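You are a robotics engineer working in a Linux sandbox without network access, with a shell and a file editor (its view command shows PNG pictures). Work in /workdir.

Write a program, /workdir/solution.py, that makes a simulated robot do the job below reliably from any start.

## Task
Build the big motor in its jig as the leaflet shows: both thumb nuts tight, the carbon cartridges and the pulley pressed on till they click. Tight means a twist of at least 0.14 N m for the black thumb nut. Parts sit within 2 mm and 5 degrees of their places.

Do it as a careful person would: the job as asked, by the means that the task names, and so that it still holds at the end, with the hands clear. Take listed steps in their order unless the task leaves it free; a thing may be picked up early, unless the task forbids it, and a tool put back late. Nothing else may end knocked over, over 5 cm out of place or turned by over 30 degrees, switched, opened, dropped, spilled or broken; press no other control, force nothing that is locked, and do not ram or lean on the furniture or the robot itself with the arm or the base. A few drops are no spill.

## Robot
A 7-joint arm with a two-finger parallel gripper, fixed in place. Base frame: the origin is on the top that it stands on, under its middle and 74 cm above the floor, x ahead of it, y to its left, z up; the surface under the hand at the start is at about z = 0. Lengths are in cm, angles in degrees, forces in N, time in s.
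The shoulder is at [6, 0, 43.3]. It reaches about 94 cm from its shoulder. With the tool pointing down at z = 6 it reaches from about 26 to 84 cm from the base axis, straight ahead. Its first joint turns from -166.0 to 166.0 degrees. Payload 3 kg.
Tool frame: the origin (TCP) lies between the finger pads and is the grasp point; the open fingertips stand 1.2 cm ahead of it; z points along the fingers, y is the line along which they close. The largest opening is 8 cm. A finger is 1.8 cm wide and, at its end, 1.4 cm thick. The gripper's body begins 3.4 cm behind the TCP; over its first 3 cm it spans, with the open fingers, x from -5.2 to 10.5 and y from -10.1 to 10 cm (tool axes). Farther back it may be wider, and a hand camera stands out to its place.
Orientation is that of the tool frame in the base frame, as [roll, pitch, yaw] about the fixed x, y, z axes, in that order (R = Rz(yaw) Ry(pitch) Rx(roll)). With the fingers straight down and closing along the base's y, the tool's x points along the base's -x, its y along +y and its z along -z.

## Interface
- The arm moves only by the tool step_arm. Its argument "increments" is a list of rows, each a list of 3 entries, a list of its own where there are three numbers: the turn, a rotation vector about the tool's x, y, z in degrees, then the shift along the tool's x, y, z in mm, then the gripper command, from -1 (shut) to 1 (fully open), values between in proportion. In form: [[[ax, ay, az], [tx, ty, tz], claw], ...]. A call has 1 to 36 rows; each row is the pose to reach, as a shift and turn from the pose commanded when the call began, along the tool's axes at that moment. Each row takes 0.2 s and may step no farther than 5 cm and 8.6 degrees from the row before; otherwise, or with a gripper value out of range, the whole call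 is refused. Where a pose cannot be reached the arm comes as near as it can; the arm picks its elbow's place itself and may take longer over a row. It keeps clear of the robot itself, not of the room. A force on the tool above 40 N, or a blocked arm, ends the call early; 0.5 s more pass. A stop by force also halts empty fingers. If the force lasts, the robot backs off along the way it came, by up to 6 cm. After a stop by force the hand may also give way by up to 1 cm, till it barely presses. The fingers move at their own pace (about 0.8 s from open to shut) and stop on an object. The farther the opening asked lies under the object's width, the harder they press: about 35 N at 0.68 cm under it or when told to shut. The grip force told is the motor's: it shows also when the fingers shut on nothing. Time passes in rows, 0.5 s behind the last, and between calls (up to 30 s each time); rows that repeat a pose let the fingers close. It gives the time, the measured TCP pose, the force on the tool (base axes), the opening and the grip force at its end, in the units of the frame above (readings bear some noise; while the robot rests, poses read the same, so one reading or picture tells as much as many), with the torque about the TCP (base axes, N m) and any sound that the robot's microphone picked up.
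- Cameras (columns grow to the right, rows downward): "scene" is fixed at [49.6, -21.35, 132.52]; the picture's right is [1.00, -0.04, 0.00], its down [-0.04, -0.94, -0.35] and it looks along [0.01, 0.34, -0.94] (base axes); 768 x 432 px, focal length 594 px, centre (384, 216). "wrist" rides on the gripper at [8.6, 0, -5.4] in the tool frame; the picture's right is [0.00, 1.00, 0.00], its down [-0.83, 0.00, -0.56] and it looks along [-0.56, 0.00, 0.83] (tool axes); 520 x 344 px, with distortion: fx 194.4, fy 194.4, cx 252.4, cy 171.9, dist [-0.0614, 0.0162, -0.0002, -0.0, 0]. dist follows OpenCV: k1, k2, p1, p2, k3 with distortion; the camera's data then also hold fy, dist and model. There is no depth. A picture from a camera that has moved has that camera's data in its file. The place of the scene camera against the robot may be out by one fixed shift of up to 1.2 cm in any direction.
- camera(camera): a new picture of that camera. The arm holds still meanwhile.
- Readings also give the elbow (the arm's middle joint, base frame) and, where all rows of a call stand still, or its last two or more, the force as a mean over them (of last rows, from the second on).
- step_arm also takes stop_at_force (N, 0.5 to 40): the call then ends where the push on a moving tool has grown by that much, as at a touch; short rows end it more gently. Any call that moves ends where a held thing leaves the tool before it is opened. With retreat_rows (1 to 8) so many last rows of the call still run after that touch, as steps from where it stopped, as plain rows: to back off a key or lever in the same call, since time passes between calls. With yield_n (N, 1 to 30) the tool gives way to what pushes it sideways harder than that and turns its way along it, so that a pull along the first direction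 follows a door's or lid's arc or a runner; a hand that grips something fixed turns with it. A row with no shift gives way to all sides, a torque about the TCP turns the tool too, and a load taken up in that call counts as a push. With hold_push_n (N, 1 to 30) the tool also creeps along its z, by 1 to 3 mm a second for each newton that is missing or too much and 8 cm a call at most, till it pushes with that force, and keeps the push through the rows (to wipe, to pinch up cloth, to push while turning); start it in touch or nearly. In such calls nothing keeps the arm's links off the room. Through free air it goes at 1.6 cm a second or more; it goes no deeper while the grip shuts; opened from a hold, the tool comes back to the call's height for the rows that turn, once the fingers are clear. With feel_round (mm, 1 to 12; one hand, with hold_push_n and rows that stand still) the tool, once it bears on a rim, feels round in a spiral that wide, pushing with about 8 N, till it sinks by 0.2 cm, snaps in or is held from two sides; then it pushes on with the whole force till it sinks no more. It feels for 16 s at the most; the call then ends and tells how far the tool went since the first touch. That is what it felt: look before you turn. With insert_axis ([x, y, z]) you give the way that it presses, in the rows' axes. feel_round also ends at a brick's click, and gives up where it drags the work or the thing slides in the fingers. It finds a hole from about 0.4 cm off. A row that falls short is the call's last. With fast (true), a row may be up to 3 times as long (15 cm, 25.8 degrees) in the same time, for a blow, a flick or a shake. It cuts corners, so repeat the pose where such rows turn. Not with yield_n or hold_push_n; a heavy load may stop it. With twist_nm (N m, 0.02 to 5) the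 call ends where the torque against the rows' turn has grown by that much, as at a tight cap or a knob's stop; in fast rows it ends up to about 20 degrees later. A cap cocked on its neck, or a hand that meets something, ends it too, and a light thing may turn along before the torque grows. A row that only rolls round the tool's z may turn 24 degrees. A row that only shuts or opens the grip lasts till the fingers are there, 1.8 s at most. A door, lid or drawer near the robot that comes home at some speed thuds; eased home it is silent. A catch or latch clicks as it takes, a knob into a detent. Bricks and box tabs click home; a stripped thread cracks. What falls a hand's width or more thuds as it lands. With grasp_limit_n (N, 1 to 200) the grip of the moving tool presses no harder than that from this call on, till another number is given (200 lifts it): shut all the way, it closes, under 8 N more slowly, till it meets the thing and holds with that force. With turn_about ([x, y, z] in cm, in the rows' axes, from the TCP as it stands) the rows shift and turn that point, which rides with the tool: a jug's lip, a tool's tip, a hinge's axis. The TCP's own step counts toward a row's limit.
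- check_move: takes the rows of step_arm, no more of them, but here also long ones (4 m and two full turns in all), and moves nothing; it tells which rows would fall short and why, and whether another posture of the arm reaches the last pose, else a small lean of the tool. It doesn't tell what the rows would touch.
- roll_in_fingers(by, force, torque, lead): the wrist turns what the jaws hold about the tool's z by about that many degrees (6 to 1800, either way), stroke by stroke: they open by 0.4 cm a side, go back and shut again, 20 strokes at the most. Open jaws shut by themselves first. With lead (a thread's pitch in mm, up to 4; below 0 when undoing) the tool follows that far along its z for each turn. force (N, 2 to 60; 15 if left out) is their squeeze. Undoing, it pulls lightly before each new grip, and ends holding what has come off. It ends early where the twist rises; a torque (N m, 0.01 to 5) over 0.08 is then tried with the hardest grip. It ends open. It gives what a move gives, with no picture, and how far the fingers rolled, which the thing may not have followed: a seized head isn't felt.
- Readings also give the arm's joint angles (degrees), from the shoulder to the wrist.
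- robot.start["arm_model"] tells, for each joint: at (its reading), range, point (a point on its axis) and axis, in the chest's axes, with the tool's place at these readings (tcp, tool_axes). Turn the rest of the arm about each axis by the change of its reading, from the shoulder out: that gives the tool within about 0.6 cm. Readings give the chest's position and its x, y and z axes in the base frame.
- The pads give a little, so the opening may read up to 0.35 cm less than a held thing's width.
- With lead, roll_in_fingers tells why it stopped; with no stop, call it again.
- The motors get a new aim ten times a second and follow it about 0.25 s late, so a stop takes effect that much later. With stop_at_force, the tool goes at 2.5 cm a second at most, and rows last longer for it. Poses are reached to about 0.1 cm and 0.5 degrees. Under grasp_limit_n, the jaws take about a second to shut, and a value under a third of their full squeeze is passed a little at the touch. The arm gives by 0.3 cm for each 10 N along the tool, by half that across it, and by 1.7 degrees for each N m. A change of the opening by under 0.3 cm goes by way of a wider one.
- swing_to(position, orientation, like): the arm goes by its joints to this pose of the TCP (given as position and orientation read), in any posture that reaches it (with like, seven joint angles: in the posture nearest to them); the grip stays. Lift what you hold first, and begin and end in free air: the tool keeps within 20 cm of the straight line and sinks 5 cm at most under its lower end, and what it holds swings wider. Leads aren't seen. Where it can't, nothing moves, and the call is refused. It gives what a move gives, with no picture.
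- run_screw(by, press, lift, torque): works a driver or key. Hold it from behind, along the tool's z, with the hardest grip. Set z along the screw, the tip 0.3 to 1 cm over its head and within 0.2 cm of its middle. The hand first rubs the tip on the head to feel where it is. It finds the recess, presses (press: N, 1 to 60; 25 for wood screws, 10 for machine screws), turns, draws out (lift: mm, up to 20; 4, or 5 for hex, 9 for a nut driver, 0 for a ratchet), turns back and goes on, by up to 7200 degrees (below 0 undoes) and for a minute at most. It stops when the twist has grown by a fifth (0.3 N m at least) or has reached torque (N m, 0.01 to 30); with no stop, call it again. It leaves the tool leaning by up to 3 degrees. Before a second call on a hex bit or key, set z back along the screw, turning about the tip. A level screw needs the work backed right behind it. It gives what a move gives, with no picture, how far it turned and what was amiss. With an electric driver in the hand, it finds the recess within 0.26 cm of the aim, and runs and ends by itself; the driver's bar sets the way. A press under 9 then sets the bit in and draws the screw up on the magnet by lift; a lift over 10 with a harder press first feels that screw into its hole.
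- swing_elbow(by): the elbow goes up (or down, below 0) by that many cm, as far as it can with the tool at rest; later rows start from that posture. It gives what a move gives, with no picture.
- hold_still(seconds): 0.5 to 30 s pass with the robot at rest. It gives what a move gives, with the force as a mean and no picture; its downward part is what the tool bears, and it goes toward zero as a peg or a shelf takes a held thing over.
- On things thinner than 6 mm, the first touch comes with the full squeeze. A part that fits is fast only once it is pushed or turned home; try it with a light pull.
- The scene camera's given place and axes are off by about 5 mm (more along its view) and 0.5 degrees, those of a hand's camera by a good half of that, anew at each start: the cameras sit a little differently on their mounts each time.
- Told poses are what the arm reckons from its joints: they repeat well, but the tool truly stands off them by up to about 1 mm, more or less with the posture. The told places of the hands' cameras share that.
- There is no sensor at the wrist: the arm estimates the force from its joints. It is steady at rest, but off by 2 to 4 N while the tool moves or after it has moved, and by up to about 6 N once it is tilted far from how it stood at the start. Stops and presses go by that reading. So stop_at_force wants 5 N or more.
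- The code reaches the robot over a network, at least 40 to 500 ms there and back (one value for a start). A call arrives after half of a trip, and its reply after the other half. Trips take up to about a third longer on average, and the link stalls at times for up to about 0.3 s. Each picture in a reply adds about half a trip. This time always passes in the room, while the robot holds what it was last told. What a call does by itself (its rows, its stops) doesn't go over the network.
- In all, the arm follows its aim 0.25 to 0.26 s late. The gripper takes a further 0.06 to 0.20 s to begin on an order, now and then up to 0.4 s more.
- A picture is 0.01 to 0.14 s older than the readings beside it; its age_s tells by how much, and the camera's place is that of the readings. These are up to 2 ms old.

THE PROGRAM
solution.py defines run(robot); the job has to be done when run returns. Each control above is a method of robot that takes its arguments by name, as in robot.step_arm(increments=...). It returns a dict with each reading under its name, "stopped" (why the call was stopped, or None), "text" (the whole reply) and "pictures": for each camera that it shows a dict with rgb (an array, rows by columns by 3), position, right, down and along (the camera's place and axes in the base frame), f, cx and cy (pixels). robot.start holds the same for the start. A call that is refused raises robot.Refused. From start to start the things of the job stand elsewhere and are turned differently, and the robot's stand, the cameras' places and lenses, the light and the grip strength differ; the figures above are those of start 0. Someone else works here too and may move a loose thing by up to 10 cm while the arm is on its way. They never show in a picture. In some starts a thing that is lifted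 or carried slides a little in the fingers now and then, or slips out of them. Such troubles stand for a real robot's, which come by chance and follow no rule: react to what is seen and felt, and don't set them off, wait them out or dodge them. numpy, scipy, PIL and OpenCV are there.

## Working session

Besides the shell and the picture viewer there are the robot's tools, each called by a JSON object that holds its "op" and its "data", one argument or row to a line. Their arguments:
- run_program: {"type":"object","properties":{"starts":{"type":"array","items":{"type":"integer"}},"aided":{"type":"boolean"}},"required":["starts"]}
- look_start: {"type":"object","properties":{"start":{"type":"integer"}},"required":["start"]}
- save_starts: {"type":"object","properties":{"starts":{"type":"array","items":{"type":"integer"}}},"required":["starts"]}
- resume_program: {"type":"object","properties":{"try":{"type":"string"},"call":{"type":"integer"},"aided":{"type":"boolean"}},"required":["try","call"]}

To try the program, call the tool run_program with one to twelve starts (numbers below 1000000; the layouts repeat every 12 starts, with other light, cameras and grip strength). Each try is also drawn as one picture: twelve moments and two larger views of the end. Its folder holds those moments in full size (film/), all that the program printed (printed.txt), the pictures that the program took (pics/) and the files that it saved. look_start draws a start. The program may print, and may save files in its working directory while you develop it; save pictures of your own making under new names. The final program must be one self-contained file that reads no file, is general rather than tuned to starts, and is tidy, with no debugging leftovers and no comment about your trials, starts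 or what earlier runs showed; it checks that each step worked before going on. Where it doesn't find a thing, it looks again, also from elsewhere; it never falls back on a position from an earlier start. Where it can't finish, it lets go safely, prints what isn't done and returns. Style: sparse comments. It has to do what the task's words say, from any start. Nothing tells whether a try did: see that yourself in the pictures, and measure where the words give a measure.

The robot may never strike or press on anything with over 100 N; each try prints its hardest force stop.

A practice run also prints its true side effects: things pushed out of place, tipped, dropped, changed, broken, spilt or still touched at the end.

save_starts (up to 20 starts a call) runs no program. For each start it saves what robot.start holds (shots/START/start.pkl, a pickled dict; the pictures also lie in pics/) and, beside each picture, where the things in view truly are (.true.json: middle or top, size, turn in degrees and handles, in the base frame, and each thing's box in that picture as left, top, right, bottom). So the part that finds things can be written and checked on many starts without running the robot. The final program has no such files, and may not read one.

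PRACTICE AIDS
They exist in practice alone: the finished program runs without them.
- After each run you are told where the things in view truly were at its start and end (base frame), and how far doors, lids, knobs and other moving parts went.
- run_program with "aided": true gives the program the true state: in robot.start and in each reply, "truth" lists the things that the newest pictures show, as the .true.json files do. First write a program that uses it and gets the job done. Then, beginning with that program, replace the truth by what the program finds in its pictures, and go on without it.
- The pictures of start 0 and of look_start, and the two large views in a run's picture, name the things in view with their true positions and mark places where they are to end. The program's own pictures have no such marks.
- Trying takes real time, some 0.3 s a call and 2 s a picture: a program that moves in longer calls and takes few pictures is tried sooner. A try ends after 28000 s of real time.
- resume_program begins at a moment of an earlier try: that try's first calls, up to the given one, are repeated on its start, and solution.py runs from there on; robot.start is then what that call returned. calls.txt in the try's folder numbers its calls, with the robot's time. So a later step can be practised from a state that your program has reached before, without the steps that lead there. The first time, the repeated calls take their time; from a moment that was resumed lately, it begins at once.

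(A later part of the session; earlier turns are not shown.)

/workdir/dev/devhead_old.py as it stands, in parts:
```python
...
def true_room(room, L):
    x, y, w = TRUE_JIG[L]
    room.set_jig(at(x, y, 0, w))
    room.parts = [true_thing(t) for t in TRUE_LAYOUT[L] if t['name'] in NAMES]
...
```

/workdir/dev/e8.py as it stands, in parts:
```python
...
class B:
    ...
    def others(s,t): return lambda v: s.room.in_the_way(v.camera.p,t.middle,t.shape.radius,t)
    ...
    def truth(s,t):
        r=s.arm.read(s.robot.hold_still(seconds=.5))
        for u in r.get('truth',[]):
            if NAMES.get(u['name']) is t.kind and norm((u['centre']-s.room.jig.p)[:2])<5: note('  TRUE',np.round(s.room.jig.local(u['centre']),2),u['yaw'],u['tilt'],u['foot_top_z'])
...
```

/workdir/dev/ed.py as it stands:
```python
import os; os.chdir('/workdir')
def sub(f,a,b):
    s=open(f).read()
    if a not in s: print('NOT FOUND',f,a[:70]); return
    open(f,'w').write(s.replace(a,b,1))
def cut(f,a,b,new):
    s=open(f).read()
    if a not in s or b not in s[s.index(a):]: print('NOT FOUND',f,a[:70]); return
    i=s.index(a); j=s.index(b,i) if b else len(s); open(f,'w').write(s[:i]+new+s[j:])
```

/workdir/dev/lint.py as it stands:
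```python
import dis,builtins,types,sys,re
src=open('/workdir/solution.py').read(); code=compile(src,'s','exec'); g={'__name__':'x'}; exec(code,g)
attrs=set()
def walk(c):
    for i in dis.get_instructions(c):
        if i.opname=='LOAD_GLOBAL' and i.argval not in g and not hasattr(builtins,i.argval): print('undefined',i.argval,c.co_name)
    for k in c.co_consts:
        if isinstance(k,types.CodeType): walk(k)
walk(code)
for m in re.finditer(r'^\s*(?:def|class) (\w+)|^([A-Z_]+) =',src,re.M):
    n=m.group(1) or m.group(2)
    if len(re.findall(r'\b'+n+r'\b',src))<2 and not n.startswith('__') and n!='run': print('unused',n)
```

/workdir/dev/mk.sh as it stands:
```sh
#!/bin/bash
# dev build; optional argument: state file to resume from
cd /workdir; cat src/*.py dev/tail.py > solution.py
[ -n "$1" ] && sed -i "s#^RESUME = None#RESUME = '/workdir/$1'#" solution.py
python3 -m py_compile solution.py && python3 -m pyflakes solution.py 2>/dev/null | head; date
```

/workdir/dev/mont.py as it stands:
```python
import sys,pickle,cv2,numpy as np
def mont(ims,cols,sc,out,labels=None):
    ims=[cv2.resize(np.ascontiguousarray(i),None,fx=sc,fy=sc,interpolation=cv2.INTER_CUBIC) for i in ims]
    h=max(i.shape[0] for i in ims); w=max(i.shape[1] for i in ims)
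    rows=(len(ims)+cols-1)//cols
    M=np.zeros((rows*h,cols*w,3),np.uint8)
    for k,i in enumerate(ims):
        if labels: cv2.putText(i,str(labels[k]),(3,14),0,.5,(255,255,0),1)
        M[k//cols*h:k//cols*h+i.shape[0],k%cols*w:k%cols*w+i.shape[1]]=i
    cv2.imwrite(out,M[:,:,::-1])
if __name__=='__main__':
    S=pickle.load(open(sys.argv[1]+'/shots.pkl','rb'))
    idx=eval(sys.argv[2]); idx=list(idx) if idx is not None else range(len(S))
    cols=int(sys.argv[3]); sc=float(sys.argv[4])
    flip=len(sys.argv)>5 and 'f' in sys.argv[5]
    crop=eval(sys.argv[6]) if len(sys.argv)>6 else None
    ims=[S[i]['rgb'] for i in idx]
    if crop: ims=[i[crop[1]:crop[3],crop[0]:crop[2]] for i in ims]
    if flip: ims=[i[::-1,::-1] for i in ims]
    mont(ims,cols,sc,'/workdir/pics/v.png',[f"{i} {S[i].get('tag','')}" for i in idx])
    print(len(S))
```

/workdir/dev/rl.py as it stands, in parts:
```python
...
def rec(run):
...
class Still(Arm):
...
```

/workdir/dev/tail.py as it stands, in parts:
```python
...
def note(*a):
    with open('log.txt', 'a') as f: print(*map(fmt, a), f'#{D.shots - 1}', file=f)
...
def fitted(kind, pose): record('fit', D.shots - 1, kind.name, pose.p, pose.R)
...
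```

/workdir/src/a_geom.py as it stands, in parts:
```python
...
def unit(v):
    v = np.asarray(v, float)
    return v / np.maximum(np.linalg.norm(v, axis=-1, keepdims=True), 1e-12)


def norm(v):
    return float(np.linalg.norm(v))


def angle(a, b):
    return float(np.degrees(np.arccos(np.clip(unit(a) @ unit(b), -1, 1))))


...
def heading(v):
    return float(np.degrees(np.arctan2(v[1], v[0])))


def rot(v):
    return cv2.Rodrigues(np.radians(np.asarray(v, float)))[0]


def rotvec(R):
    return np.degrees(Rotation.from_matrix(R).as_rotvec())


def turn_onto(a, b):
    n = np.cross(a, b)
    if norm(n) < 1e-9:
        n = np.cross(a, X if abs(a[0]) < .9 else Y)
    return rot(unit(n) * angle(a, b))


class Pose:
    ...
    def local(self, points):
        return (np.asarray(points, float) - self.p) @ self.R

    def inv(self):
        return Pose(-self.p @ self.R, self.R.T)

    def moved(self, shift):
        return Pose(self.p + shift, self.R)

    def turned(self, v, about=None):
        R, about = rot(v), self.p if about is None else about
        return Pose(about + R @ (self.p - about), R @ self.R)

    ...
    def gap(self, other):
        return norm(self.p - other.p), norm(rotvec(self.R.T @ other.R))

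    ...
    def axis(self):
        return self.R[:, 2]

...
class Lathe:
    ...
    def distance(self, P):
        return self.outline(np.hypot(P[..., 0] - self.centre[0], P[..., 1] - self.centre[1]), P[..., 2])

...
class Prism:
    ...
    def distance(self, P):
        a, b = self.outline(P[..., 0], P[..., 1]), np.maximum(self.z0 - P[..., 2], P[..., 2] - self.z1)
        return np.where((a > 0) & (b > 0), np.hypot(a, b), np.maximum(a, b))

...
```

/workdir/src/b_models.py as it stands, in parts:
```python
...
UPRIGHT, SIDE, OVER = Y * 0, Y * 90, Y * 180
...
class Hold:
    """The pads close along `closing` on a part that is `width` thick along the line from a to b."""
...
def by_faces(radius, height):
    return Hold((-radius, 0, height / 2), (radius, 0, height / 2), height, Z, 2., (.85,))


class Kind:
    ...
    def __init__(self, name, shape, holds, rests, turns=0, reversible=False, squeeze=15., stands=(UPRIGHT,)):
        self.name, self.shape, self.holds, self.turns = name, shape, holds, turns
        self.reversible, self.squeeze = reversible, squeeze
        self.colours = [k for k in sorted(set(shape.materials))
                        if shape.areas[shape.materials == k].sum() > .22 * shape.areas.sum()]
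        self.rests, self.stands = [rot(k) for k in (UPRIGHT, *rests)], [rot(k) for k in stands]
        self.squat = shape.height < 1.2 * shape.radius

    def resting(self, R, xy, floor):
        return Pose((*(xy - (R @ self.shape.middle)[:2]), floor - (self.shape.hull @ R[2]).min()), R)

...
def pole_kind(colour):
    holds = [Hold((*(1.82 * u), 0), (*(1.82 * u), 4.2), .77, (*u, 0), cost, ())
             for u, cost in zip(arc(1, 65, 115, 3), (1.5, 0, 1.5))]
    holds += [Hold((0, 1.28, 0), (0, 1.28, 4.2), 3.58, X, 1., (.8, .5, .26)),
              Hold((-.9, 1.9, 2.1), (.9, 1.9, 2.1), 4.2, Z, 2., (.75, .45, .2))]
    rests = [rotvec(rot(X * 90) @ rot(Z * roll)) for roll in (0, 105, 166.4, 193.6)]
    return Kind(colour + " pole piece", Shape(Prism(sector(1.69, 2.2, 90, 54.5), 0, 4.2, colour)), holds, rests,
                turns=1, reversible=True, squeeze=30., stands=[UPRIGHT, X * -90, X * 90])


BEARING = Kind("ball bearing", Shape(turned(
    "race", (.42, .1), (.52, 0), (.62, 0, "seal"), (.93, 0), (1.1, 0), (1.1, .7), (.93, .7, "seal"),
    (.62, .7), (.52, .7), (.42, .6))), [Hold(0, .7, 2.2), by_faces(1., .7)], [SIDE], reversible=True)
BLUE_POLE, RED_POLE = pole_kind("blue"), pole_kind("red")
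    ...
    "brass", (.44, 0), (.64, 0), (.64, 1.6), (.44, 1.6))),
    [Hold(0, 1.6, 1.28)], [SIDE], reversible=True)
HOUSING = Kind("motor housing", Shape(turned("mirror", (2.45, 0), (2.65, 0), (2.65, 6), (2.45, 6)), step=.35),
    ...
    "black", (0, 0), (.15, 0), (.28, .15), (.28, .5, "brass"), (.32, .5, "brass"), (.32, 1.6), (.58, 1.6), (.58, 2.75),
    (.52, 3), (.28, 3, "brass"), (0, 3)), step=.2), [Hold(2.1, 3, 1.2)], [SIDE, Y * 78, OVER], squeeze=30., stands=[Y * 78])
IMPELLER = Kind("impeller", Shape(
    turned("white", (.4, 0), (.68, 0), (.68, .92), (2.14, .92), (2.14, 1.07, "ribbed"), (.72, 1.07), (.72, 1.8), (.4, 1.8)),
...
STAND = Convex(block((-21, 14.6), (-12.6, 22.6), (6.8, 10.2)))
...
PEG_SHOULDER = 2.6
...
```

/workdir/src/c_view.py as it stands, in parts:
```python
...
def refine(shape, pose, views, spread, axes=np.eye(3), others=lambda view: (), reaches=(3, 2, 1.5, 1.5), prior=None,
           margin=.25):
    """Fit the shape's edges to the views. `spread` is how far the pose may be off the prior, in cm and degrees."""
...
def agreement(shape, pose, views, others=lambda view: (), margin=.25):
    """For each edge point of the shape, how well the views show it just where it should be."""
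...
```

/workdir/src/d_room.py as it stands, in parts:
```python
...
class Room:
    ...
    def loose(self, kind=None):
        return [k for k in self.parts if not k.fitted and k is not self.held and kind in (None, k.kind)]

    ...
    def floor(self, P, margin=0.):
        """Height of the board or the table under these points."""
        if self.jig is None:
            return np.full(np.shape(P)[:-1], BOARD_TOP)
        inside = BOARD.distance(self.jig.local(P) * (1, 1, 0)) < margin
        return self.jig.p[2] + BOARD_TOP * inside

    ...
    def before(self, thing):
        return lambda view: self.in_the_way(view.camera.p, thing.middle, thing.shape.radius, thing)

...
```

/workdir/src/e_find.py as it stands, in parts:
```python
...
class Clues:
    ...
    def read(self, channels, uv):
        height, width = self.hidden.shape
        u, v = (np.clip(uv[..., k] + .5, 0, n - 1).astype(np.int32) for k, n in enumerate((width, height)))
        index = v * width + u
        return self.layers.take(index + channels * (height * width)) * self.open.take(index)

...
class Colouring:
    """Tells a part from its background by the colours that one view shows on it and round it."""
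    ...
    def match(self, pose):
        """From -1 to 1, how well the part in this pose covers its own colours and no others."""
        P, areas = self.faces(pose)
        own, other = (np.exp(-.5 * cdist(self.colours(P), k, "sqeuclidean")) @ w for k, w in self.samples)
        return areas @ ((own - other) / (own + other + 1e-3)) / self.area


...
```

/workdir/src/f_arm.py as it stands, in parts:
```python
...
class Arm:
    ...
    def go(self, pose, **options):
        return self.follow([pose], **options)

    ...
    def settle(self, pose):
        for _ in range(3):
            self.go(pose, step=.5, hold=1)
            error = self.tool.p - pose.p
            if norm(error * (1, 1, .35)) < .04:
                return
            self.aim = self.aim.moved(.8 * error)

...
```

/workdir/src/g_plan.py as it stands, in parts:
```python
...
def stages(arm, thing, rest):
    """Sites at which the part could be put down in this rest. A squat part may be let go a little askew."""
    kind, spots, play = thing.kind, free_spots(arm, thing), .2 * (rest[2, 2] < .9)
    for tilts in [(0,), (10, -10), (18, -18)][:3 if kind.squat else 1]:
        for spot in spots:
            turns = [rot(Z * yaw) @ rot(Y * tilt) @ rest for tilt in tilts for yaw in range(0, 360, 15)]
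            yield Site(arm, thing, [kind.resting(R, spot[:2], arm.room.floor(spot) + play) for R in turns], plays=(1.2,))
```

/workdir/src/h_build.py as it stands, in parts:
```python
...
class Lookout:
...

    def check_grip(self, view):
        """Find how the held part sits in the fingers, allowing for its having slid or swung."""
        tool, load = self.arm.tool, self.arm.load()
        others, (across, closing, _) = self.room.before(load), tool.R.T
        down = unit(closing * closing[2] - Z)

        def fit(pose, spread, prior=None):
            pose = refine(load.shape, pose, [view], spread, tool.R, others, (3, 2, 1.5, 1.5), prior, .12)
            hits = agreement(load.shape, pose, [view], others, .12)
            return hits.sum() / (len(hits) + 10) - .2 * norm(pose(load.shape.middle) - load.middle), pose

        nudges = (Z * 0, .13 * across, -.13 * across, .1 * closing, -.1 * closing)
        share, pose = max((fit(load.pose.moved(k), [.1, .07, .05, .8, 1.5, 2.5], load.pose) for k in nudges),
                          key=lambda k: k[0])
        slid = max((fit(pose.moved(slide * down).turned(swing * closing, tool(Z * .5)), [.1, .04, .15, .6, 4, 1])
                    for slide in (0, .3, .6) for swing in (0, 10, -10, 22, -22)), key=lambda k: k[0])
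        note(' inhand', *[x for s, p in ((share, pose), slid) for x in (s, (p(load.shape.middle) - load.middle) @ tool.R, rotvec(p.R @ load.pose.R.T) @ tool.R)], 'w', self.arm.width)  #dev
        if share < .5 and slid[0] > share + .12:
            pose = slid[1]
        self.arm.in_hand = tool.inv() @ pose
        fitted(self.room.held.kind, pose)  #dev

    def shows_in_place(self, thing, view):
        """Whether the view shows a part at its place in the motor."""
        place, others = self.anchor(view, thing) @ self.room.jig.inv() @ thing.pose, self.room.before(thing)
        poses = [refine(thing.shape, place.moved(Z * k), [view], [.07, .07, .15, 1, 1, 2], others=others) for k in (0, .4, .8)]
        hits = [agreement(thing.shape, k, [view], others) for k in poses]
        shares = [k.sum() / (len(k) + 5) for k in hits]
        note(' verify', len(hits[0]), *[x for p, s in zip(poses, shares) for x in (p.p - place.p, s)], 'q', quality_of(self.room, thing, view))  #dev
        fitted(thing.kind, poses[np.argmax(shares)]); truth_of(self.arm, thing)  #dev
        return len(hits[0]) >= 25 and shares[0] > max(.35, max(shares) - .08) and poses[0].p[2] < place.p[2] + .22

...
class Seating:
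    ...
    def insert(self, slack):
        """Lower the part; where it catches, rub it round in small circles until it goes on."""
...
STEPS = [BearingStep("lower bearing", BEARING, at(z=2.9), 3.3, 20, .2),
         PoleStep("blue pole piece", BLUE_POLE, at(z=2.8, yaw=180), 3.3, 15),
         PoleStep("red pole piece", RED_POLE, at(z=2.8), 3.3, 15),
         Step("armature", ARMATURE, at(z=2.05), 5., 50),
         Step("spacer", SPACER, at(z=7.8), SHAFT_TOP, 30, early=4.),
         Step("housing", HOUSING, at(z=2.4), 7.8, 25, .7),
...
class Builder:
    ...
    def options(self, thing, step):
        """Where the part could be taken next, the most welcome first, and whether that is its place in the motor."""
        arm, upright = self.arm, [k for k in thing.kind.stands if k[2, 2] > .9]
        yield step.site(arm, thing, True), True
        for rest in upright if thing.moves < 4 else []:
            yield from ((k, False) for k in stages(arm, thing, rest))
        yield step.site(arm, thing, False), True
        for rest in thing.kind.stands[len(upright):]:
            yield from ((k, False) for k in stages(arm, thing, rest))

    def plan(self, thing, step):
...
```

```bash
cd /workdir && PYTHONPATH=dev python3 - <<'E'
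from ed import *
H,F='src/h_build.py','src/f_arm.py'
cut(H,"    def check_grip(self","    def shows_in_place",'''    def check_grip(self, view):
        """Find how the held part sits in the fingers, allowing for its having slid or swung."""
        tool, load = self.arm.tool, self.arm.load()
        others, (across, closing, _) = self.room.before(load), tool.R.T
        down, colouring = unit(closing * closing[2] - Z), Colouring(view, load, others(view))

        def fit(pose, spread, prior=None):
            return refine(load.shape, pose, [view], spread, tool.R, others, (3, 2, 1.5, 1.5), prior, .12)

        def merit(pose):
            hits, move = agreement(load.shape, pose, [view], others, .12), pose(load.shape.middle) - load.middle
            slide = move @ down
            doubt = 3 * norm(move - slide * down) ** 2 + max(.1 * min(slide, .3), -.4 * slide) + .01 * pose.gap(load.pose)[1]
            return hits.sum() / (len(hits) + 10) + .8 * colouring.match(pose) - doubt

        poses = [fit(load.pose.moved(k), [.1, .07, .05, .8, 1.5, 2.5], load.pose)
                 for k in (Z * 0, .13 * across, -.13 * across, .1 * closing, -.1 * closing)]
        poses += [fit(load.pose.turned(swing * closing, tool(Z * .5)).moved(slide * down), [.1, .05, .15, .6, 3, 1.5])
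                  for slide in (-.35, 0, .25, .5, .75, 1) for swing in (0, 6, -6, 14, -14, 24, -24)[:7 if 0 <= slide < .6 else 3]]
        pose = max(poses, key=merit)
        note(' inhand', merit(pose), colouring.match(pose), (pose(load.shape.middle) - load.middle) @ tool.R, rotvec(pose.R @ load.pose.R.T) @ tool.R, 'w', self.arm.width)  #dev
        self.arm.in_hand = tool.inv() @ pose
        fitted(self.room.held.kind, pose)  #dev

''')
sub(F,"""            self.go(pose, step=.5, hold=1)
            error = self.tool.p - pose.p
            if norm(error * (1, 1, .35)) < .04:
""","""            stop = self.go(pose, step=.5, hold=1, stop_at_force=12)
            error = self.tool.p - pose.p
            if stop or norm(error * (1, 1, .35)) < .04:
""")
E
dev/mk.sh; python3 dev/lint.py; export OMP_NUM_THREADS=1 OPENBLAS_NUM_THREADS=1; (timeout 560 python3 dev/toy.py 6 1 .01 .01 > /tmp/t1.txt 2>&1 & timeout 560 python3 dev/toy.py 9 2 .01 .01 > /tmp/t2.txt 2>&1; wait); tail -5 /tmp/t1.txt /tmp/t2.txt; grep -h 'TROUBLE\|CRASH\|TOY' runs/toy6_1/log.txt runs/toy9_2/log.txt | cut -c1-150
```

```text
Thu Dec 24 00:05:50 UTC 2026
TROUBLE the blue pole piece couldn't be picked up 528.40  [47.2, -16.6, 2.3, 151.7, 1.0, 45.0, 48.9] #71
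TOY slip blue pole piece #78
TROUBLE the blue pole piece slipped out of the fingers 586.50  [47.2, -16.6, 2.3, 151.7, 1.0, 45.0, 48.9] #78
TROUBLE the blue pole piece can't be gripped where it is 607.60  [47.2, -16.6, 2.3, 151.7, 1.0, 45.0, 48.9] #82
TROUBLE the blue pole piece can't be gripped where it is 621.60  [47.2, -16.6, 2.3, 151.7, 1.0, 45.0, 48.9] #84
TROUBLE the blue pole piece can't be gripped where it is 667.00  [47.2, -16.6, 2.3, 151.7, 1.0, 45.0, 48.9] #94
TROUBLE the blue pole piece can't be gripped where it is 715.40  [47.2, -16.6, 2.3, 151.7, 1.0, 45.0, 48.9] #104
TOY slip thumb nut #70
TROUBLE the thumb nut slipped out of the fingers 479.30  [0.1, -9.4, -4.8, 140.3, -1.0, 49.1, -4.1] #70
TOY move thumb nut [54.47 -39.61 0.70] #71tail: option used in invalid context -- 5
```

```bash
cd /workdir && cat /tmp/t1.txt /tmp/t2.txt; grep -n '' runs/toy6_1/log.txt | sed -n '28,75p' | cut -c1-170; echo ...; tail -22 runs/toy6_1/log.txt | cut -c1-170
```

```text
blue pole piece: the blue pole piece couldn't be picked up.
blue pole piece: the blue pole piece slipped out of the fingers.
blue pole piece: the blue pole piece can't be gripped where it is.
blue pole piece: the blue pole piece can't be gripped where it is.
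blue pole piece: the blue pole piece can't be gripped where it is.
blue pole piece: the blue pole piece can't be gripped where it is.
Not done: blue pole piece, red pole piece, armature, spacer, housing, end plate, upper bearing, first thumb nut, second thumb nut, first thumb nut tight, second thumb nut tight, first carbon cartridge, second carbon cartridge, impeller, pulley
L 6 t 722 cpu 192 fitted 1
first thumb nut: the thumb nut slipped out of the fingers.
The motor is built.
L 9 t 984 cpu 191 fitted 14
28: anchor [0.01 0.00 0.00] 0.05 #21
29:  stop 0.00 [0.00 0.00 0.00] #21
30: inhand 1.28 0.84 [-0.02 0.00 0.01] [-0.02 0.31 0.00] w 2.16 #22
31: anchor [0.02 0.00 -0.01] 0.02 #22
32:  down? -0.02 0.40 #22
33:   HEARD snap 113.70 #22
34:   STOPPED  #22
35:  press [-0.00 0.00 -0.07] [0.00 0.00 0.00] #22
36: verify 109 [0.01 0.02 0.03] 0.73 [-0.05 -0.02 0.29] 0.66 [-0.04 0.02 0.74] 0.54 q [0.00 0.00] #23
37:STEP 1 blue pole piece call 83 t 120.20 cpu 43.57 MB 267 [47, -17, 2, 152, 1, 45, 49] #23
38: exam [1.12 4.02 0.01] tilt 89.99 q 0.85 h 0.85 0.85 121 last [-0.00 0.00 0.00] #24
39:  study 0.87 0.81 0.87 0.82 False 2 #25
40: exam [-0.03 0.04 -0.01] tilt 89.86 q 0.92 h 0.87 0.89 143 last [0.00 0.01 0.00] #25
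41: plan False w 4.20 ov 0.88 lean 22.67 5.09 lean 36.00 3.70 [54.32 7.95 2.38] #25
42:  study 0.89 0.80 0.89 0.80 False 2 #26
43: exam [-0.02 -0.01 0.00] tilt 89.85 q 0.94 h 0.89 0.94 156 last [-0.01 0.00 0.01] #26
44: grip [0.00 0.00 0.00] 4.16 4.20 [0.00 0.00 0.00] #26
45: inhand 1.41 0.87 [0.02 -0.01 -0.00] [-0.01 -1.51 -0.03] w 4.16 #27
46:   STOPPED  #27
47: put [-0.00 0.00 -0.19] [0.00 0.00 0.00] #27
48: found motor housing [56.64 11.15 2.63] 89.97 0.24 #28
49: exam [0.20 0.18 -3.19] tilt 90.00 q 0.89 h 0.51 0.50 79 last [0.00 -0.00 -0.00] #28
50:  study 0.70 0.65 0.70 0.65 False 2 #29
51: exam [-3.65 2.26 3.20] tilt 89.96 q 0.89 h 0.70 0.76 186 last [-0.01 -0.00 0.00] #29
52: plan False w 4.20 ov 1.16 lean -4.81 3.26 lean -18.00 1.92 [44.47 8.04 2.38] #29
53:  study 0.74 0.66 0.74 0.66 False 2 #30
54: exam [0.00 0.00 -0.02] tilt 89.98 q 0.90 h 0.74 0.83 149 last [-0.00 -0.00 -0.00] #30
55: grip [-0.00 0.00 -0.00] 4.16 4.20 [0.00 0.00 0.00] #30
56: inhand 1.45 0.94 [0.01 -0.00 -0.01] [0.01 0.52 -0.11] w 4.16 #31
57:   STOPPED  #31
58: put [-0.00 -0.00 -0.21] [0.00 0.00 0.00] #31
59: exam [-0.08 -0.35 0.05] tilt 90.06 q 0.91 h 0.89 0.89 147 last [0.00 -0.00 0.00] #32
60:  study 0.90 0.83 0.89 0.83 False 2 #33
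61: exam [-0.02 0.01 -0.03] tilt 89.99 q 0.92 h 0.90 0.91 143 last [-0.01 -0.00 0.00] #33
62: plan False w 4.20 ov 1.72 lean -7.63 2.13 lean 6.00 0.34 [45.96 9.53 2.38] #33
63:  study 0.83 0.77 0.84 0.78 False 2 #34
64: exam [4.06 -1.10 -0.03] tilt 89.95 q 0.94 h 0.83 0.74 168 last [-0.01 -0.01 0.00] #34
65: grip [-0.00 0.00 0.00] 4.20 4.20 [0.00 0.00 0.00] #34
66: inhand 1.63 0.96 [-0.02 0.01 -0.00] [0.06 -0.83 0.05] w 4.20 #35
67:   STOPPED  #35
68: put [-0.00 0.00 -0.24] [0.00 0.00 0.00] #35
69: exam [1.44 -3.99 0.07] tilt 89.98 q 0.88 h 0.70 0.70 146 last [-0.00 -0.00 0.00] #36
70:  study 0.70 0.65 0.70 0.66 False 2 #37
71: exam [-0.01 0.02 -0.02] tilt 90.01 q 0.91 h 0.70 0.71 144 last [-0.00 0.01 0.00] #37
72: plan False w 4.20 ov 1.40 lean 7.40 0.54 lean -6.00 0.39 [46.50 5.40 2.38] #37
73:  study 0.71 0.67 0.73 0.70 False 2 #38
74: exam [-0.03 -0.01 0.00] tilt 90.05 q 0.91 h 0.71 0.74 184 last [-0.01 -0.00 0.00] #38
75: grip [0.00 0.00 0.00] 4.16 4.20 [0.00 0.00 0.00] #38
...
 exam [-3.49 0.31 2.11] tilt 89.91 q 0.98 h 0.78 0.78 139 last [-0.00 0.00 0.00] #81
  study 0.73 0.68 0.74 0.69 False 2 #82
 exam [0.00 -0.01 -0.01] tilt 89.85 q 0.91 h 0.73 0.68 140 last [-0.00 -0.00 0.00] #82
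TROUBLE the blue pole piece can't be gripped where it is 607.60  [47.2, -16.6, 2.3, 151.7, 1.0, 45.0, 48.9] #82
STEP 1 blue pole piece call 367 t 614.10 cpu 165.94 MB 415 [47, -17, 2, 152, 1, 45, 49] #82
 exam [0.02 0.01 -0.03] tilt 89.84 q 0.82 h 0.63 0.63 138 last [0.00 -0.00 0.00] #83
  study 0.76 0.67 0.76 0.66 False 2 #84
 exam [0.01 0.00 0.01] tilt 90.01 q 0.90 h 0.76 0.92 121 last [0.01 0.00 0.00] #84
TROUBLE the blue pole piece can't be gripped where it is 621.60  [47.2, -16.6, 2.3, 151.7, 1.0, 45.0, 48.9] #84
STEP 1 blue pole piece call 377 t 628.10 cpu 170.76 MB 415 [47, -17, 2, 152, 1, 45, 49] #84
 gone motor housing [56.64 11.15 2.63] 0.11 0.83 #93
 found motor housing [56.96 11.05 2.63] 89.98 0.23 #93
 exam [-0.01 0.01 0.00] tilt 90.01 q 0.81 h 0.74 0.74 91 last [0.00 0.00 0.00] #93
  study 0.80 0.70 0.80 0.70 False 2 #94
 exam [-0.01 0.02 -0.02] tilt 89.98 q 0.92 h 0.80 0.84 143 last [-0.00 0.01 0.00] #94
TROUBLE the blue pole piece can't be gripped where it is 667.00  [47.2, -16.6, 2.3, 151.7, 1.0, 45.0, 48.9] #94
STEP 1 blue pole piece call 411 t 673.50 cpu 181.87 MB 415 [47, -17, 2, 152, 1, 45, 49] #94
 exam [-0.00 -0.01 0.04] tilt 89.90 q 0.98 h 0.79 0.79 128 last [-0.00 0.00 0.00] #103
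  study 0.76 0.67 0.76 0.68 False 2 #104
 exam [-0.00 -0.01 -0.04] tilt 89.85 q 0.95 h 0.76 0.73 126 last [-0.01 -0.01 0.00] #104
TROUBLE the blue pole piece can't be gripped where it is 715.40  [47.2, -16.6, 2.3, 151.7, 1.0, 45.0, 48.9] #104
END call 445 cpu 191.74 MB 415 #104
```

```bash
cd /workdir && cat > /tmp/p.py <<'E'
import sys,time; sys.path.insert(0,'/workdir/dev')
from cases import *
import rl; rl.note=lambda *a:None
V=rec('023_start66'); v=V[26]; a=Still(v); room=a.room
t=[k for k in room.parts if k.kind is BLUE_POLE][0]
b=Builder.__new__(Builder); b.arm,b.room=a,room
for r,rest in enumerate(t.kind.rests[1:4]):
    for xy in ((46.5,7),(40,12),(70,8)):
        row=[]
        for yaw in range(0,360,45):
            t.pose=t.kind.resting(rot(Z*yaw)@rest,np.array(xy),0); t.moves=0; t0=time.process_time()
            try:
                s,e,site,fin=b.plan(t,STEPS[1]); row.append('%s%.1f/%d/%d'%('F' if fin else 'U' if e.pose.axis[2]>.9 else 'c' if e.pose.R[2,1]<0 else 'v',s.grasp.hold.width,angle(s.tool.axis,-Z),angle(e.tool.axis,-Z)))
            except Trouble: row.append('----')
        print(rest[2].round(2),xy,*row)
E
python3 /tmp/p.py; grep 'plan\|grip' runs/023_start66/log.txt | sed -n '3,10p'
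```

```text
[0. 1. 0.] (46.5, 7) U3.6/29/59 v3.6/0/0 v3.6/0/0 F3.6/35/54 U3.6/30/59 v3.6/0/0 v3.6/0/0 F3.6/36/54
[0. 1. 0.] (40, 12) U3.6/29/59 U3.6/29/59 F3.6/41/48 v4.2/35/36 U3.6/30/59 U3.6/30/59 F3.6/41/48 v4.2/35/36
[0. 1. 0.] (70, 8) U3.6/29/59 U3.6/29/59 U3.6/29/59 U3.6/30/59 U3.6/30/59 U3.6/30/59 U3.6/30/59 U3.6/29/59
[ 0.97 -0.26  0.  ] (46.5, 7) U0.8/28/66 U0.8/28/66 U0.8/28/66 U0.8/28/66 U0.8/28/66 U0.8/48/42 U0.8/25/65 U0.8/37/54
[ 0.97 -0.26  0.  ] (40, 12) U0.8/37/54 U0.8/37/54 ---- U0.8/28/66 U0.8/37/54 U0.8/37/54 U0.8/48/42 U0.8/37/54
[ 0.97 -0.26  0.  ] (70, 8) U0.8/28/66 U0.8/28/66 U0.8/28/66 U0.8/28/66 U0.8/28/66 U0.8/28/66 U0.8/28/66 U0.8/37/54
[ 0.24 -0.97  0.  ] (46.5, 7) c4.2/7/5 ---- c4.2/4/18 c4.2/7/5 c4.2/7/5 ---- c4.2/13/0 c4.2/1/11
[ 0.24 -0.97  0.  ] (40, 12) ---- ---- ---- ---- ---- ---- ---- c4.2/43/29
[ 0.24 -0.97  0.  ] (70, 8) c4.2/7/5 c4.2/1/12 c4.2/7/5 c4.2/7/5 c4.2/7/5 c4.2/13/0 c4.2/7/5 c4.2/7/5
 plan False w 4.20 ov 1.76 lean -27.79 3.50 lean -24.00 1.61 [48.57 6.92 -0.82] #22
 plan False w 4.20 ov 1.56 lean -23.98 2.79 lean -24.00 1.61 [44.51 8.00 -0.82] #23
 grip [0.01 -0.02 -0.02] 4.16 4.20 [2.90 2.20 -1.50] #24
 plan False w 3.58 ov 0.56 lean -30.01 3.48 lean 60.00 7.84 [46.13 8.99 -0.04] #26
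 plan False w 4.20 ov 1.16 lean 1.83 0.78 lean -12.00 1.48 [48.57 6.92 2.36] #27
 plan False w 3.58 ov 1.80 lean -30.01 3.28 lean 60.00 6.98 [46.95 5.93 -0.04] #28
 plan False w 4.20 ov 1.16 lean 3.33 0.91 lean -12.00 1.48 [48.57 6.92 2.36] #30
 plan False w 3.58 ov 1.80 lean -30.01 3.32 lean 60.00 6.98 [46.95 5.93 -0.04] #31
```

```bash
cd /workdir && PYTHONPATH=dev python3 - <<'E'
from ed import *
B='src/b_models.py'
sub(B,"""    holds += [Hold((0, 1.28, 0), (0, 1.28, 4.2), 3.58, X, 1., (.8, .5, .26)),
""","""    holds += [Hold((0, 1.28, 0), (0, 1.28, 4.2), 3.48, rot(Z * roll) @ X, 2.5, (.84, .72)) for roll in (-13.6, 13.6)]
    holds += [Hold((0, 1.28, 0), (0, 1.28, 4.2), 3.58, X, 1., (.8, .5, .26)),
""")
E
python3 /tmp/p.py; cat dev/dry.py | head -60; grep -n "105" -r dev/*.py | grep -v truth | cut -c1-160 | head -5
```

```text
[0. 1. 0.] (46.5, 7) U3.6/29/59 v3.6/0/0 v3.6/0/0 F3.6/35/54 U3.6/30/59 v3.6/0/0 v3.6/0/0 F3.6/36/54
[0. 1. 0.] (40, 12) U3.6/29/59 U3.6/29/59 F3.6/41/48 v4.2/35/36 U3.6/30/59 U3.6/30/59 F3.6/41/48 v4.2/35/36
[0. 1. 0.] (70, 8) U3.6/29/59 U3.6/29/59 U3.6/29/59 U3.6/30/59 U3.6/30/59 U3.6/30/59 U3.6/30/59 U3.6/29/59
[ 0.97 -0.26  0.  ] (46.5, 7) U0.8/28/66 U0.8/28/66 U0.8/28/66 U0.8/28/66 U0.8/28/66 U0.8/48/42 U0.8/25/65 U0.8/37/54
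[ 0.97 -0.26  0.  ] (40, 12) U0.8/37/54 U0.8/37/54 ---- U0.8/28/66 U0.8/37/54 U0.8/37/54 U0.8/48/42 U0.8/37/54
[ 0.97 -0.26  0.  ] (70, 8) U0.8/28/66 U0.8/28/66 U0.8/28/66 U0.8/28/66 U0.8/28/66 U0.8/28/66 U0.8/28/66 U0.8/37/54
[ 0.24 -0.97  0.  ] (46.5, 7) U3.5/29/60 ---- c4.2/4/18 c4.2/7/5 U3.5/29/60 ---- c4.2/13/0 c4.2/1/11
[ 0.24 -0.97  0.  ] (40, 12) U3.5/29/60 U3.5/48/41 U3.5/48/41 ---- U3.5/29/60 U3.5/48/41 U3.5/48/41 c4.2/43/29
[ 0.24 -0.97  0.  ] (70, 8) U3.5/29/60 U3.5/29/60 U3.5/29/60 U3.5/29/60 U3.5/29/60 U3.5/29/60 U3.5/29/60 U3.5/29/60
"""dry run of the builder with perception bypassed; checks paths against the model"""
import sys; sys.path.insert(0,'/workdir/dev')
import glob,pickle,time,traceback
for f in sorted(glob.glob('/workdir/src/*.py'))+['/workdir/dev/devhead_old.py','/workdir/dev/truth.py']:
    exec(compile(open(f).read(),f,'exec'))
VERB=len(sys.argv)>2
def fmt(k):
    if isinstance(k, np.ndarray): return '[' + ' '.join(f'{x:.2f}' for x in k.flat) + ']'
    return f'{k:.2f}' if isinstance(k, (float, np.floating)) else str(k)
def note(*a):
    if VERB or a[0]=='TROUBLE': print(*map(fmt,a))
def fitted(*a): pass
anchored=truth_of=fitted
def tail(r): return ''
def mark(b,step): F.step=step.name; F.b=b; note('STEP',step.name,F.t,time.process_time())
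class Fake:
    class Refused(Exception): pass
    def __init__(s,n):
        s.start=pickle.load(open(f'/workdir/shots/{n}/start.pkl','rb')); s.step='jig'; s.b=None
        s.pose=Pose(s.start['position'],Rotation.from_euler('xyz',s.start['orientation'],True).as_matrix()); s.t=0; s.w=8; s.calls=0; s.grip=2.; s.worst={}
    def step_arm(s,increments,**k):
        assert 0<len(increments)<=36
        la,lt=np.zeros(3),np.zeros(3); a0=s.pose; heard=None
        for a,t,g in increments:
            d=rotvec(rot(la).T@rot(a))
            assert norm(np.subtract(t,lt))<=50 and (norm(d)<=8.6 or norm(d[:2])<.1 and abs(d[2])<=24 and norm(np.subtract(t,lt))<.1),(d,t,lt); la,lt=a,t
            s.pose=a0@Pose(np.array(t)/10,rot(a)); s.w=4*(g+1) if g>-1 else s.grip
            if s.b and 'stop_at_force' not in k: s.check()
        if k.get('stop_at_force',0)>14: heard='snap'
        s.t+=.2*len(increments)+.9; s.calls+=1
        return dict(s.start,position=s.pose.p,orientation=Rotation.from_matrix(s.pose.R).as_euler('xyz',True),t=s.t,grip_width=s.w+.015*(s.calls%12)*('tight' in s.step),text='',heard=heard,ft_torque=[0,0,.3*(s.w==s.grip)])
    def check(s):
        arm=s.b.arm; ob=Obstacles(arm.room,s.pose.p,25); g=min(ob.ground(s.pose,s.w),ob.gaps(s.pose,s.w)[1]); sl=arm.kinematics.slack(s.pose.p,s.pose.axis)
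        tips=ob.gaps(s.pose,s.w)[0]
        if g<.05 or sl<-.3 or tips<-.2: s.worst[s.step]=np.minimum(s.worst.get(s.step,9),[g,sl,tips])
    def check_move(s,increments): s.t+=.3; return dict(text='ok')
    def camera(s,camera): s.t+=.5; return dict(pictures={camera:s.start['pictures'][camera]})
L=int(sys.argv[1])%12; F=Fake(L)
def fj(self):
    true_room(self.room,L); az=self.arm.kinematics.polar(self.room.jig)[0]
    for t in self.room.parts:
        if t.kind is BEARING: t.pose.p[2]=PEG_SHOULDER
        elif abs(t.pose.axis[2])>.999: t.pose.p[2]+=self.room.floor(t.middle,.3)-t.pose(t.shape.hull)[:,2].min()
    return [v for yaw, pitch, distance in ((150, 25, 19), (100, 0, 17), (50, 30, 20), (0, 5, 17),(-50, 25, 17), (-90, 0, 17)) for v in self.see(self.room.jig(Z*4),distance,az+yaw,pitch)]
Lookout.find_jig=fj; Lookout.notice=lambda s,v: note(' views',len(v)); Lookout.examine=lambda s,t,v: ex(s,t)
def ex(s,t):
    if t.moves: t.pose=t.pose.moved(Z*(s.room.floor(t.middle,.3)-t.pose(t.shape.hull)[:,2].min()))
    return True
Lookout.anchor=lambda s,*a: s.room.jig; Lookout.check_grip=lambda s,v: None; Lookout.confirms=lambda *a: True; Seating.follow_shaft=lambda *a: None
_pick=Builder.pick
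def pick(s,t,st): F.grip=st.grasp.hold.width-.06; _pick(s,t,st)
Builder.pick=pick
_do=Tightening.do
def do(s,b): F.grip=1.95; _do(s,b)
Tightening.do=do
run(F); print('L',L,'t',round(F.t),'calls',F.calls,'cpu',round(time.process_time()),{k:fmt(v) for k,v in F.worst.items()})
```

```bash
cd /workdir && cat > dev/chain.py <<'E'
"""chain.py SEED N : can a dropped part be brought to its place by regrasps? (planning only)"""
import sys; sys.path.insert(0,'/workdir/dev')
import glob,pickle,time
for f in sorted(glob.glob('/workdir/src/*.py'))+['/workdir/dev/devhead_old.py','/workdir/dev/truth.py']:
    exec(compile(open(f).read(),f,'exec'))
def note(*a): pass
seed,N=int(sys.argv[1]),int(sys.argv[2]); ONLY=[int(k) for k in sys.argv[3:]]
class R: pass
res=[]
for n in range(N):
    rng=np.random.default_rng(seed*1000+n)
    L=rng.integers(12); k=rng.choice(ONLY or [i for i,s in enumerate(STEPS) if hasattr(s,'kind')]); step=STEPS[k]
    r=R(); r.start=pickle.load(open(f'/workdir/shots/{L}/start.pkl','rb')); b=Builder(r); room=b.room; true_room(room,L)
    for t in room.parts:
        if t.kind is BEARING: t.pose.p[2]=PEG_SHOULDER
        elif abs(t.pose.axis[2])>.999: t.pose.p[2]+=room.floor(t.middle,.3)-t.pose(t.shape.hull)[:,2].min()
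    near=lambda kind:min(room.loose(kind),key=lambda t:norm(t.middle-room.jig.p))
    for s in STEPS[:k]:
        if hasattr(s,'kind'): t=near(s.kind); t.pose,t.fitted=room.jig@s.place,True
    t=near(step.kind); home=t.middle
    rests=[q for q in t.kind.rests if (t.kind.name,round(q[2,0],2),round(q[2,2],2)) not in [(c+' pole piece',.97,0) for c in('red','blue')]+[('end plate',0,0)]]
    for _ in range(200):
        rest=rests[rng.integers(len(rests))]; xy=(home+rng.random()**2*(room.jig.p-home))[:2]+rng.normal(size=2)*2.5
        P=np.r_[xy,0]; t.pose=t.kind.resting(rot(Z*rng.uniform(0,360))@rest,xy,room.floor(P))
        H=t.pose(t.shape.hull)
        if room.gap(t)>.02 and (H[:,2]-room.floor(H)).min()>-.02 and STAND.distance(t.middle*(1,1,0)+8*Z)>2: break
    first=(t.pose.R[2].round(2),room.jig.local(t.middle).round(1),round(room.gap(t),1)); seq=[]; t0=time.process_time(); ok=False
    for _ in range(6):
        try: s,e,site,fin=b.plan(t,step)
        except Trouble: seq.append('STUCK'); break
        seq.append('%.1f/%d/%d'%(s.grasp.hold.width,angle(s.tool.axis,-Z),angle(e.tool.axis,-Z)))
        if fin: ok=True; break
        q=max(rests+[rot(Y*180)]*t.kind.reversible,key=lambda q:q[2]@e.pose.R[2] if t.kind.turns else -abs(angle(q[2],Z)-angle(e.pose.R[2],Z)))
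        Rn=turn_onto(e.pose.R@q[2],Z)@e.pose.R if t.kind.turns else rot(Z*heading(e.pose.axis))@q
        m=e.pose(t.shape.middle); t.pose=t.kind.resting(Rn,m[:2],room.floor(m)); t.moves+=1
    res.append((ok,len(seq)))
    if not ok or len(seq)>3: print(n,'L',L,step.name,*first,seq,round(time.process_time()-t0),flush=True)
print('ok',sum(k[0] for k in res),'of',N,'moves',np.bincount([k[1] for k in res if k[0]]))
E
export OMP_NUM_THREADS=1 OPENBLAS_NUM_THREADS=1; time (timeout 550 python3 dev/chain.py 1 120 > /tmp/c1.txt 2>&1 & timeout 550 python3 dev/chain.py 2 120 > /tmp/c2.txt 2>&1; wait); cat /tmp/c1.txt /tmp/c2.txt
```

```text
7 L 0 lower bearing [-1.  0.  0.] [-6.5 -8.5  2.9] 1.0 ['STUCK'] 8
8 L 4 red pole piece [-0.24 -0.97  0.  ] [-16.9  -0.    2.5] 0.4 ['STUCK'] 43
9 L 8 lower bearing [-1.  0.  0.] [-13.8  -3.4   2.9] 0.3 ['STUCK'] 3
23 L 3 spacer [-1.  0.  0.] [-7.2 -4.   2.4] 1.3 ['STUCK'] 1
28 L 6 second carbon cartridge [-0.  0. -1.] [11.1 -0.5  3.3] 1.6 ['STUCK'] 0
29 L 6 second carbon cartridge [-0.  0. -1.] [8.  5.4 3.3] 4.0 ['STUCK'] 0
33 L 7 second carbon cartridge [-0.  0. -1.] [19.8  8.   3.3] 1.1 ['STUCK'] 0
37 L 4 spacer [-1.  0.  0.] [-0.9 10.4  2.4] 1.4 ['STUCK'] 1
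44 L 3 lower bearing [-1.  0.  0.] [-14.5  -5.    2.9] 0.5 ['STUCK'] 3
54 L 3 lower bearing [-1.  0.  0.] [-13.2  -2.4   2.9] 0.8 ['STUCK'] 4
68 L 0 second carbon cartridge [-0.  0. -1.] [19.3 16.3  3.3] 1.4 ['STUCK'] 0
72 L 9 upper bearing [-1.  0.  0.] [10.3 -4.5  2.9] 0.8 ['STUCK'] 3
84 L 2 second carbon cartridge [-1.  0.  0.] [ 1.8 -4.8  2.4] 0.4 ['STUCK'] 1
90 L 3 second thumb nut [-0.  0. -1.] [ 32.1 -12.2   0.7] 1.0 ['STUCK'] 0
92 L 11 lower bearing [-1.  0.  0.] [-14.3  -5.4   2.9] 1.1 ['STUCK'] 5
94 L 8 first carbon cartridge [-0.  0. -1.] [10.4  7.8  3.3] 1.7 ['STUCK'] 0
106 L 3 first carbon cartridge [-1.  0.  0.] [-0.2 -9.7  0.6] 1.4 ['STUCK'] 0
111 L 10 impeller [-1.  0.  0.] [1.6 6.  4. ] 0.4 ['STUCK'] 1
ok 102 of 120 moves [ 0 62 30 10]
5 L 3 first carbon cartridge [-0.  0. -1.] [ 2.8 -6.3  3.3] 1.8 ['STUCK'] 0
11 L 8 first carbon cartridge [-1.  0.  0.] [5.7 5.9 2.4] 0.7 ['STUCK'] 1
32 L 4 upper bearing [-1.  0.  0.] [16.1 -3.7  2.9] 0.6 ['STUCK'] 3
42 L 8 upper bearing [-1.  0.  0.] [6.4 0.4 2.9] 0.4 ['STUCK'] 3
43 L 5 second carbon cartridge [-0.  0. -1.] [-4.8 18.8  3.3] 1.0 ['STUCK'] 0
51 L 6 upper bearing [-1.  0.  0.] [11.1 -5.1  2.9] 0.5 ['STUCK'] 3
56 L 6 second carbon cartridge [-0.  0. -1.] [12.6  9.2  3.3] 1.6 ['STUCK'] 0
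61 L 2 red pole piece [0. 1. 0.] [-1.4  6.8  2.4] 0.7 ['4.2/0/0', '4.2/0/0', '4.2/0/0', '4.2/0/0', '4.2/0/0', '4.2/0/0'] 11
65 L 1 first carbon cartridge [-0.98  0.    0.21] [-0.9  6.5  2.4] 1.3 ['STUCK'] 1
66 L 10 lower bearing [-1.  0.  0.] [-5.8 -4.6  2.9] 0.0 ['STUCK'] 3
67 L 6 second carbon cartridge [-0.98  0.    0.21] [10.   4.5  2.4] 2.0 ['STUCK'] 0
69 L 4 spacer [-1.  0.  0.] [-5.4 11.6  2.4] 1.0 ['STUCK'] 1
94 L 9 lower bearing [-1.  0.  0.] [-8.4 -5.4  2.9] 1.0 ['STUCK'] 8
98 L 3 end plate [0. 0. 1.] [27.9 19.3  2.5] 1.0 ['STUCK'] 0
100 L 11 spacer [-1.  0.  0.] [-32.4  10.2   2.4] 1.0 ['STUCK'] 1
107 L 7 spacer [0. 0. 1.] [-5.4 14.6  2.6] 0.3 ['STUCK'] 2
114 L 3 second carbon cartridge [-0.  0. -1.] [23.6  7.   3.3] 1.0 ['STUCK'] 0
ok 103 of 120 moves [ 0 55 40  8]
real	5m0.652s
user	8m15.533s
sys	0m37.054s
```

```bash
cd /workdir && PYTHONPATH=dev python3 - <<'E'
from ed import *
B,G,H='src/b_models.py','src/g_plan.py','src/h_build.py'
sub(B,"    [Hold(0, 1.6, 1.28)], [SIDE], reversible=True)","    [Hold(0, 1.6, 1.28), by_faces(.64, 1.6)], [SIDE], reversible=True)")
sub(B,"step=.2), [Hold(2.1, 3, 1.2)], [SIDE, Y * 78, OVER], squeeze=30., stands=[Y * 78])","step=.2),\n    [Hold(2.1, 3, 1.2), by_faces(.4, 3)], [Y * 78, SIDE, OVER], squeeze=30., stands=[Y * 78])")
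sub(B,"        self.squat = shape.height < 1.2 * shape.radius\n","        self.askew = [10, 18, 30][:2 * (shape.height < 1.2 * shape.radius) + (shape.height < .8 * shape.radius)]\n")
sub(G,"""    for tilts in [(0,), (10, -10), (18, -18)][:3 if kind.squat else 1]:
        for spot in spots:
""","""    for tilts in [(0,)] + [(k, -k) for k in kind.askew]:
        for spot in np.roll(spots, -(thing.moves // 2), 0):
""")
sub(H,"""        for rest in thing.kind.stands[len(upright):]:
            yield from""","""        others = [k for k in thing.kind.rests if not any(np.allclose(k, stand) for stand in thing.kind.stands + upright)]
        for rest in thing.kind.stands[len(upright):] + [k for k in others[::-1] if k[2, 2] < .9]:
            yield from""")
sub(H,"thing.kind.stands + upright)]","thing.kind.stands)]")
E
export OMP_NUM_THREADS=1 OPENBLAS_NUM_THREADS=1; time (timeout 550 python3 dev/chain.py 1 120 > /tmp/c1.txt 2>&1 & timeout 550 python3 dev/chain.py 2 120 > /tmp/c2.txt 2>&1; wait); cat /tmp/c1.txt /tmp/c2.txt
```

```text
8 L 4 red pole piece [-0.24 -0.97  0.  ] [-16.9  -0.    2.5] 0.4 ['3.5/0/0', '4.2/7/5', '3.5/47/41', '0.8/0/0'] 48
28 L 6 second carbon cartridge [-0.  0. -1.] [11.1 -0.5  3.3] 1.6 ['1.2/0/0', '1.2/0/0', '1.2/0/0', '1.2/0/0', '1.2/0/0', '1.2/0/0'] 3
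29 L 6 second carbon cartridge [-0.  0. -1.] [8.  5.4 3.3] 4.0 ['1.2/0/0', '1.2/0/0', '1.2/0/0', '1.2/0/0', '1.2/0/0', '1.2/0/0'] 3
33 L 7 second carbon cartridge [-0.  0. -1.] [19.8  8.   3.3] 1.1 ['1.2/0/0', '1.2/0/0', '1.2/0/0', '1.2/0/0', '1.2/0/0', '1.2/0/0'] 2
37 L 4 spacer [-1.  0.  0.] [-0.9 10.4  2.4] 1.4 ['STUCK'] 4
68 L 0 second carbon cartridge [-0.  0. -1.] [19.3 16.3  3.3] 1.4 ['1.2/0/0', '1.2/0/0', '1.2/0/0', '1.2/0/0', '1.2/0/0', '1.2/0/0'] 2
84 L 2 second carbon cartridge [-0.98  0.    0.21] [ 1.8 -4.8  2.4] 0.4 ['STUCK'] 1
90 L 3 second thumb nut [-0.  0. -1.] [ 32.1 -12.2   0.7] 1.0 ['2.0/6/6', '2.0/48/31', '2.0/48/31', '2.0/0/0'] 3
94 L 8 first carbon cartridge [-0.  0. -1.] [10.4  7.8  3.3] 1.7 ['1.2/0/0', '1.2/0/0', '1.2/0/0', '1.2/0/0', '1.2/0/0', '1.2/0/0'] 3
106 L 3 first carbon cartridge [-0.98  0.    0.21] [-0.2 -9.7  0.6] 1.4 ['STUCK'] 0
111 L 10 impeller [-1.  0.  0.] [1.6 6.  4. ] 0.4 ['4.2/48/32', '4.2/48/31', '4.2/37/36', '4.2/13/18'] 5
ok 112 of 120 moves [ 0 61 36 12  3]
5 L 3 first carbon cartridge [-0.  0. -1.] [ 2.8 -6.3  3.3] 1.8 ['1.2/24/24', '1.2/0/0', '1.2/0/0', '1.2/0/0', '1.2/0/0', '1.2/0/0'] 3
43 L 5 second carbon cartridge [-0.  0. -1.] [-4.8 18.8  3.3] 1.0 ['1.2/0/0', '1.2/0/0', '1.2/0/0', '1.2/0/0', '1.2/0/0', '1.2/0/0'] 3
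56 L 6 second carbon cartridge [-0.  0. -1.] [12.6  9.2  3.3] 1.6 ['1.2/0/0', '1.2/0/0', '1.2/0/0', '1.2/0/0', '1.2/0/0', '1.2/0/0'] 3
61 L 2 red pole piece [0. 1. 0.] [-1.4  6.8  2.4] 0.7 ['4.2/0/0', '4.2/0/0', '4.2/0/0', '3.6/24/65', '0.8/0/0'] 9
65 L 1 first carbon cartridge [-1.  0.  0.] [-0.9  6.5  2.4] 1.3 ['STUCK'] 2
98 L 3 end plate [0. 0. 1.] [27.9 19.3  2.5] 1.0 ['STUCK'] 0
100 L 11 spacer [-1.  0.  0.] [-32.4  10.2   2.4] 1.0 ['STUCK'] 3
107 L 7 spacer [0. 0. 1.] [-5.4 14.6  2.6] 0.3 ['STUCK'] 3
114 L 3 second carbon cartridge [-0.  0. -1.] [23.6  7.   3.3] 1.0 ['1.2/0/0', '1.2/0/0', '1.2/0/0', '1.2/0/0', '1.2/0/0', '1.2/0/0'] 2
ok 112 of 120 moves [ 0 54 49  8  0  1]
real	5m36.905s
user	9m14.128s
sys	0m38.928s
```

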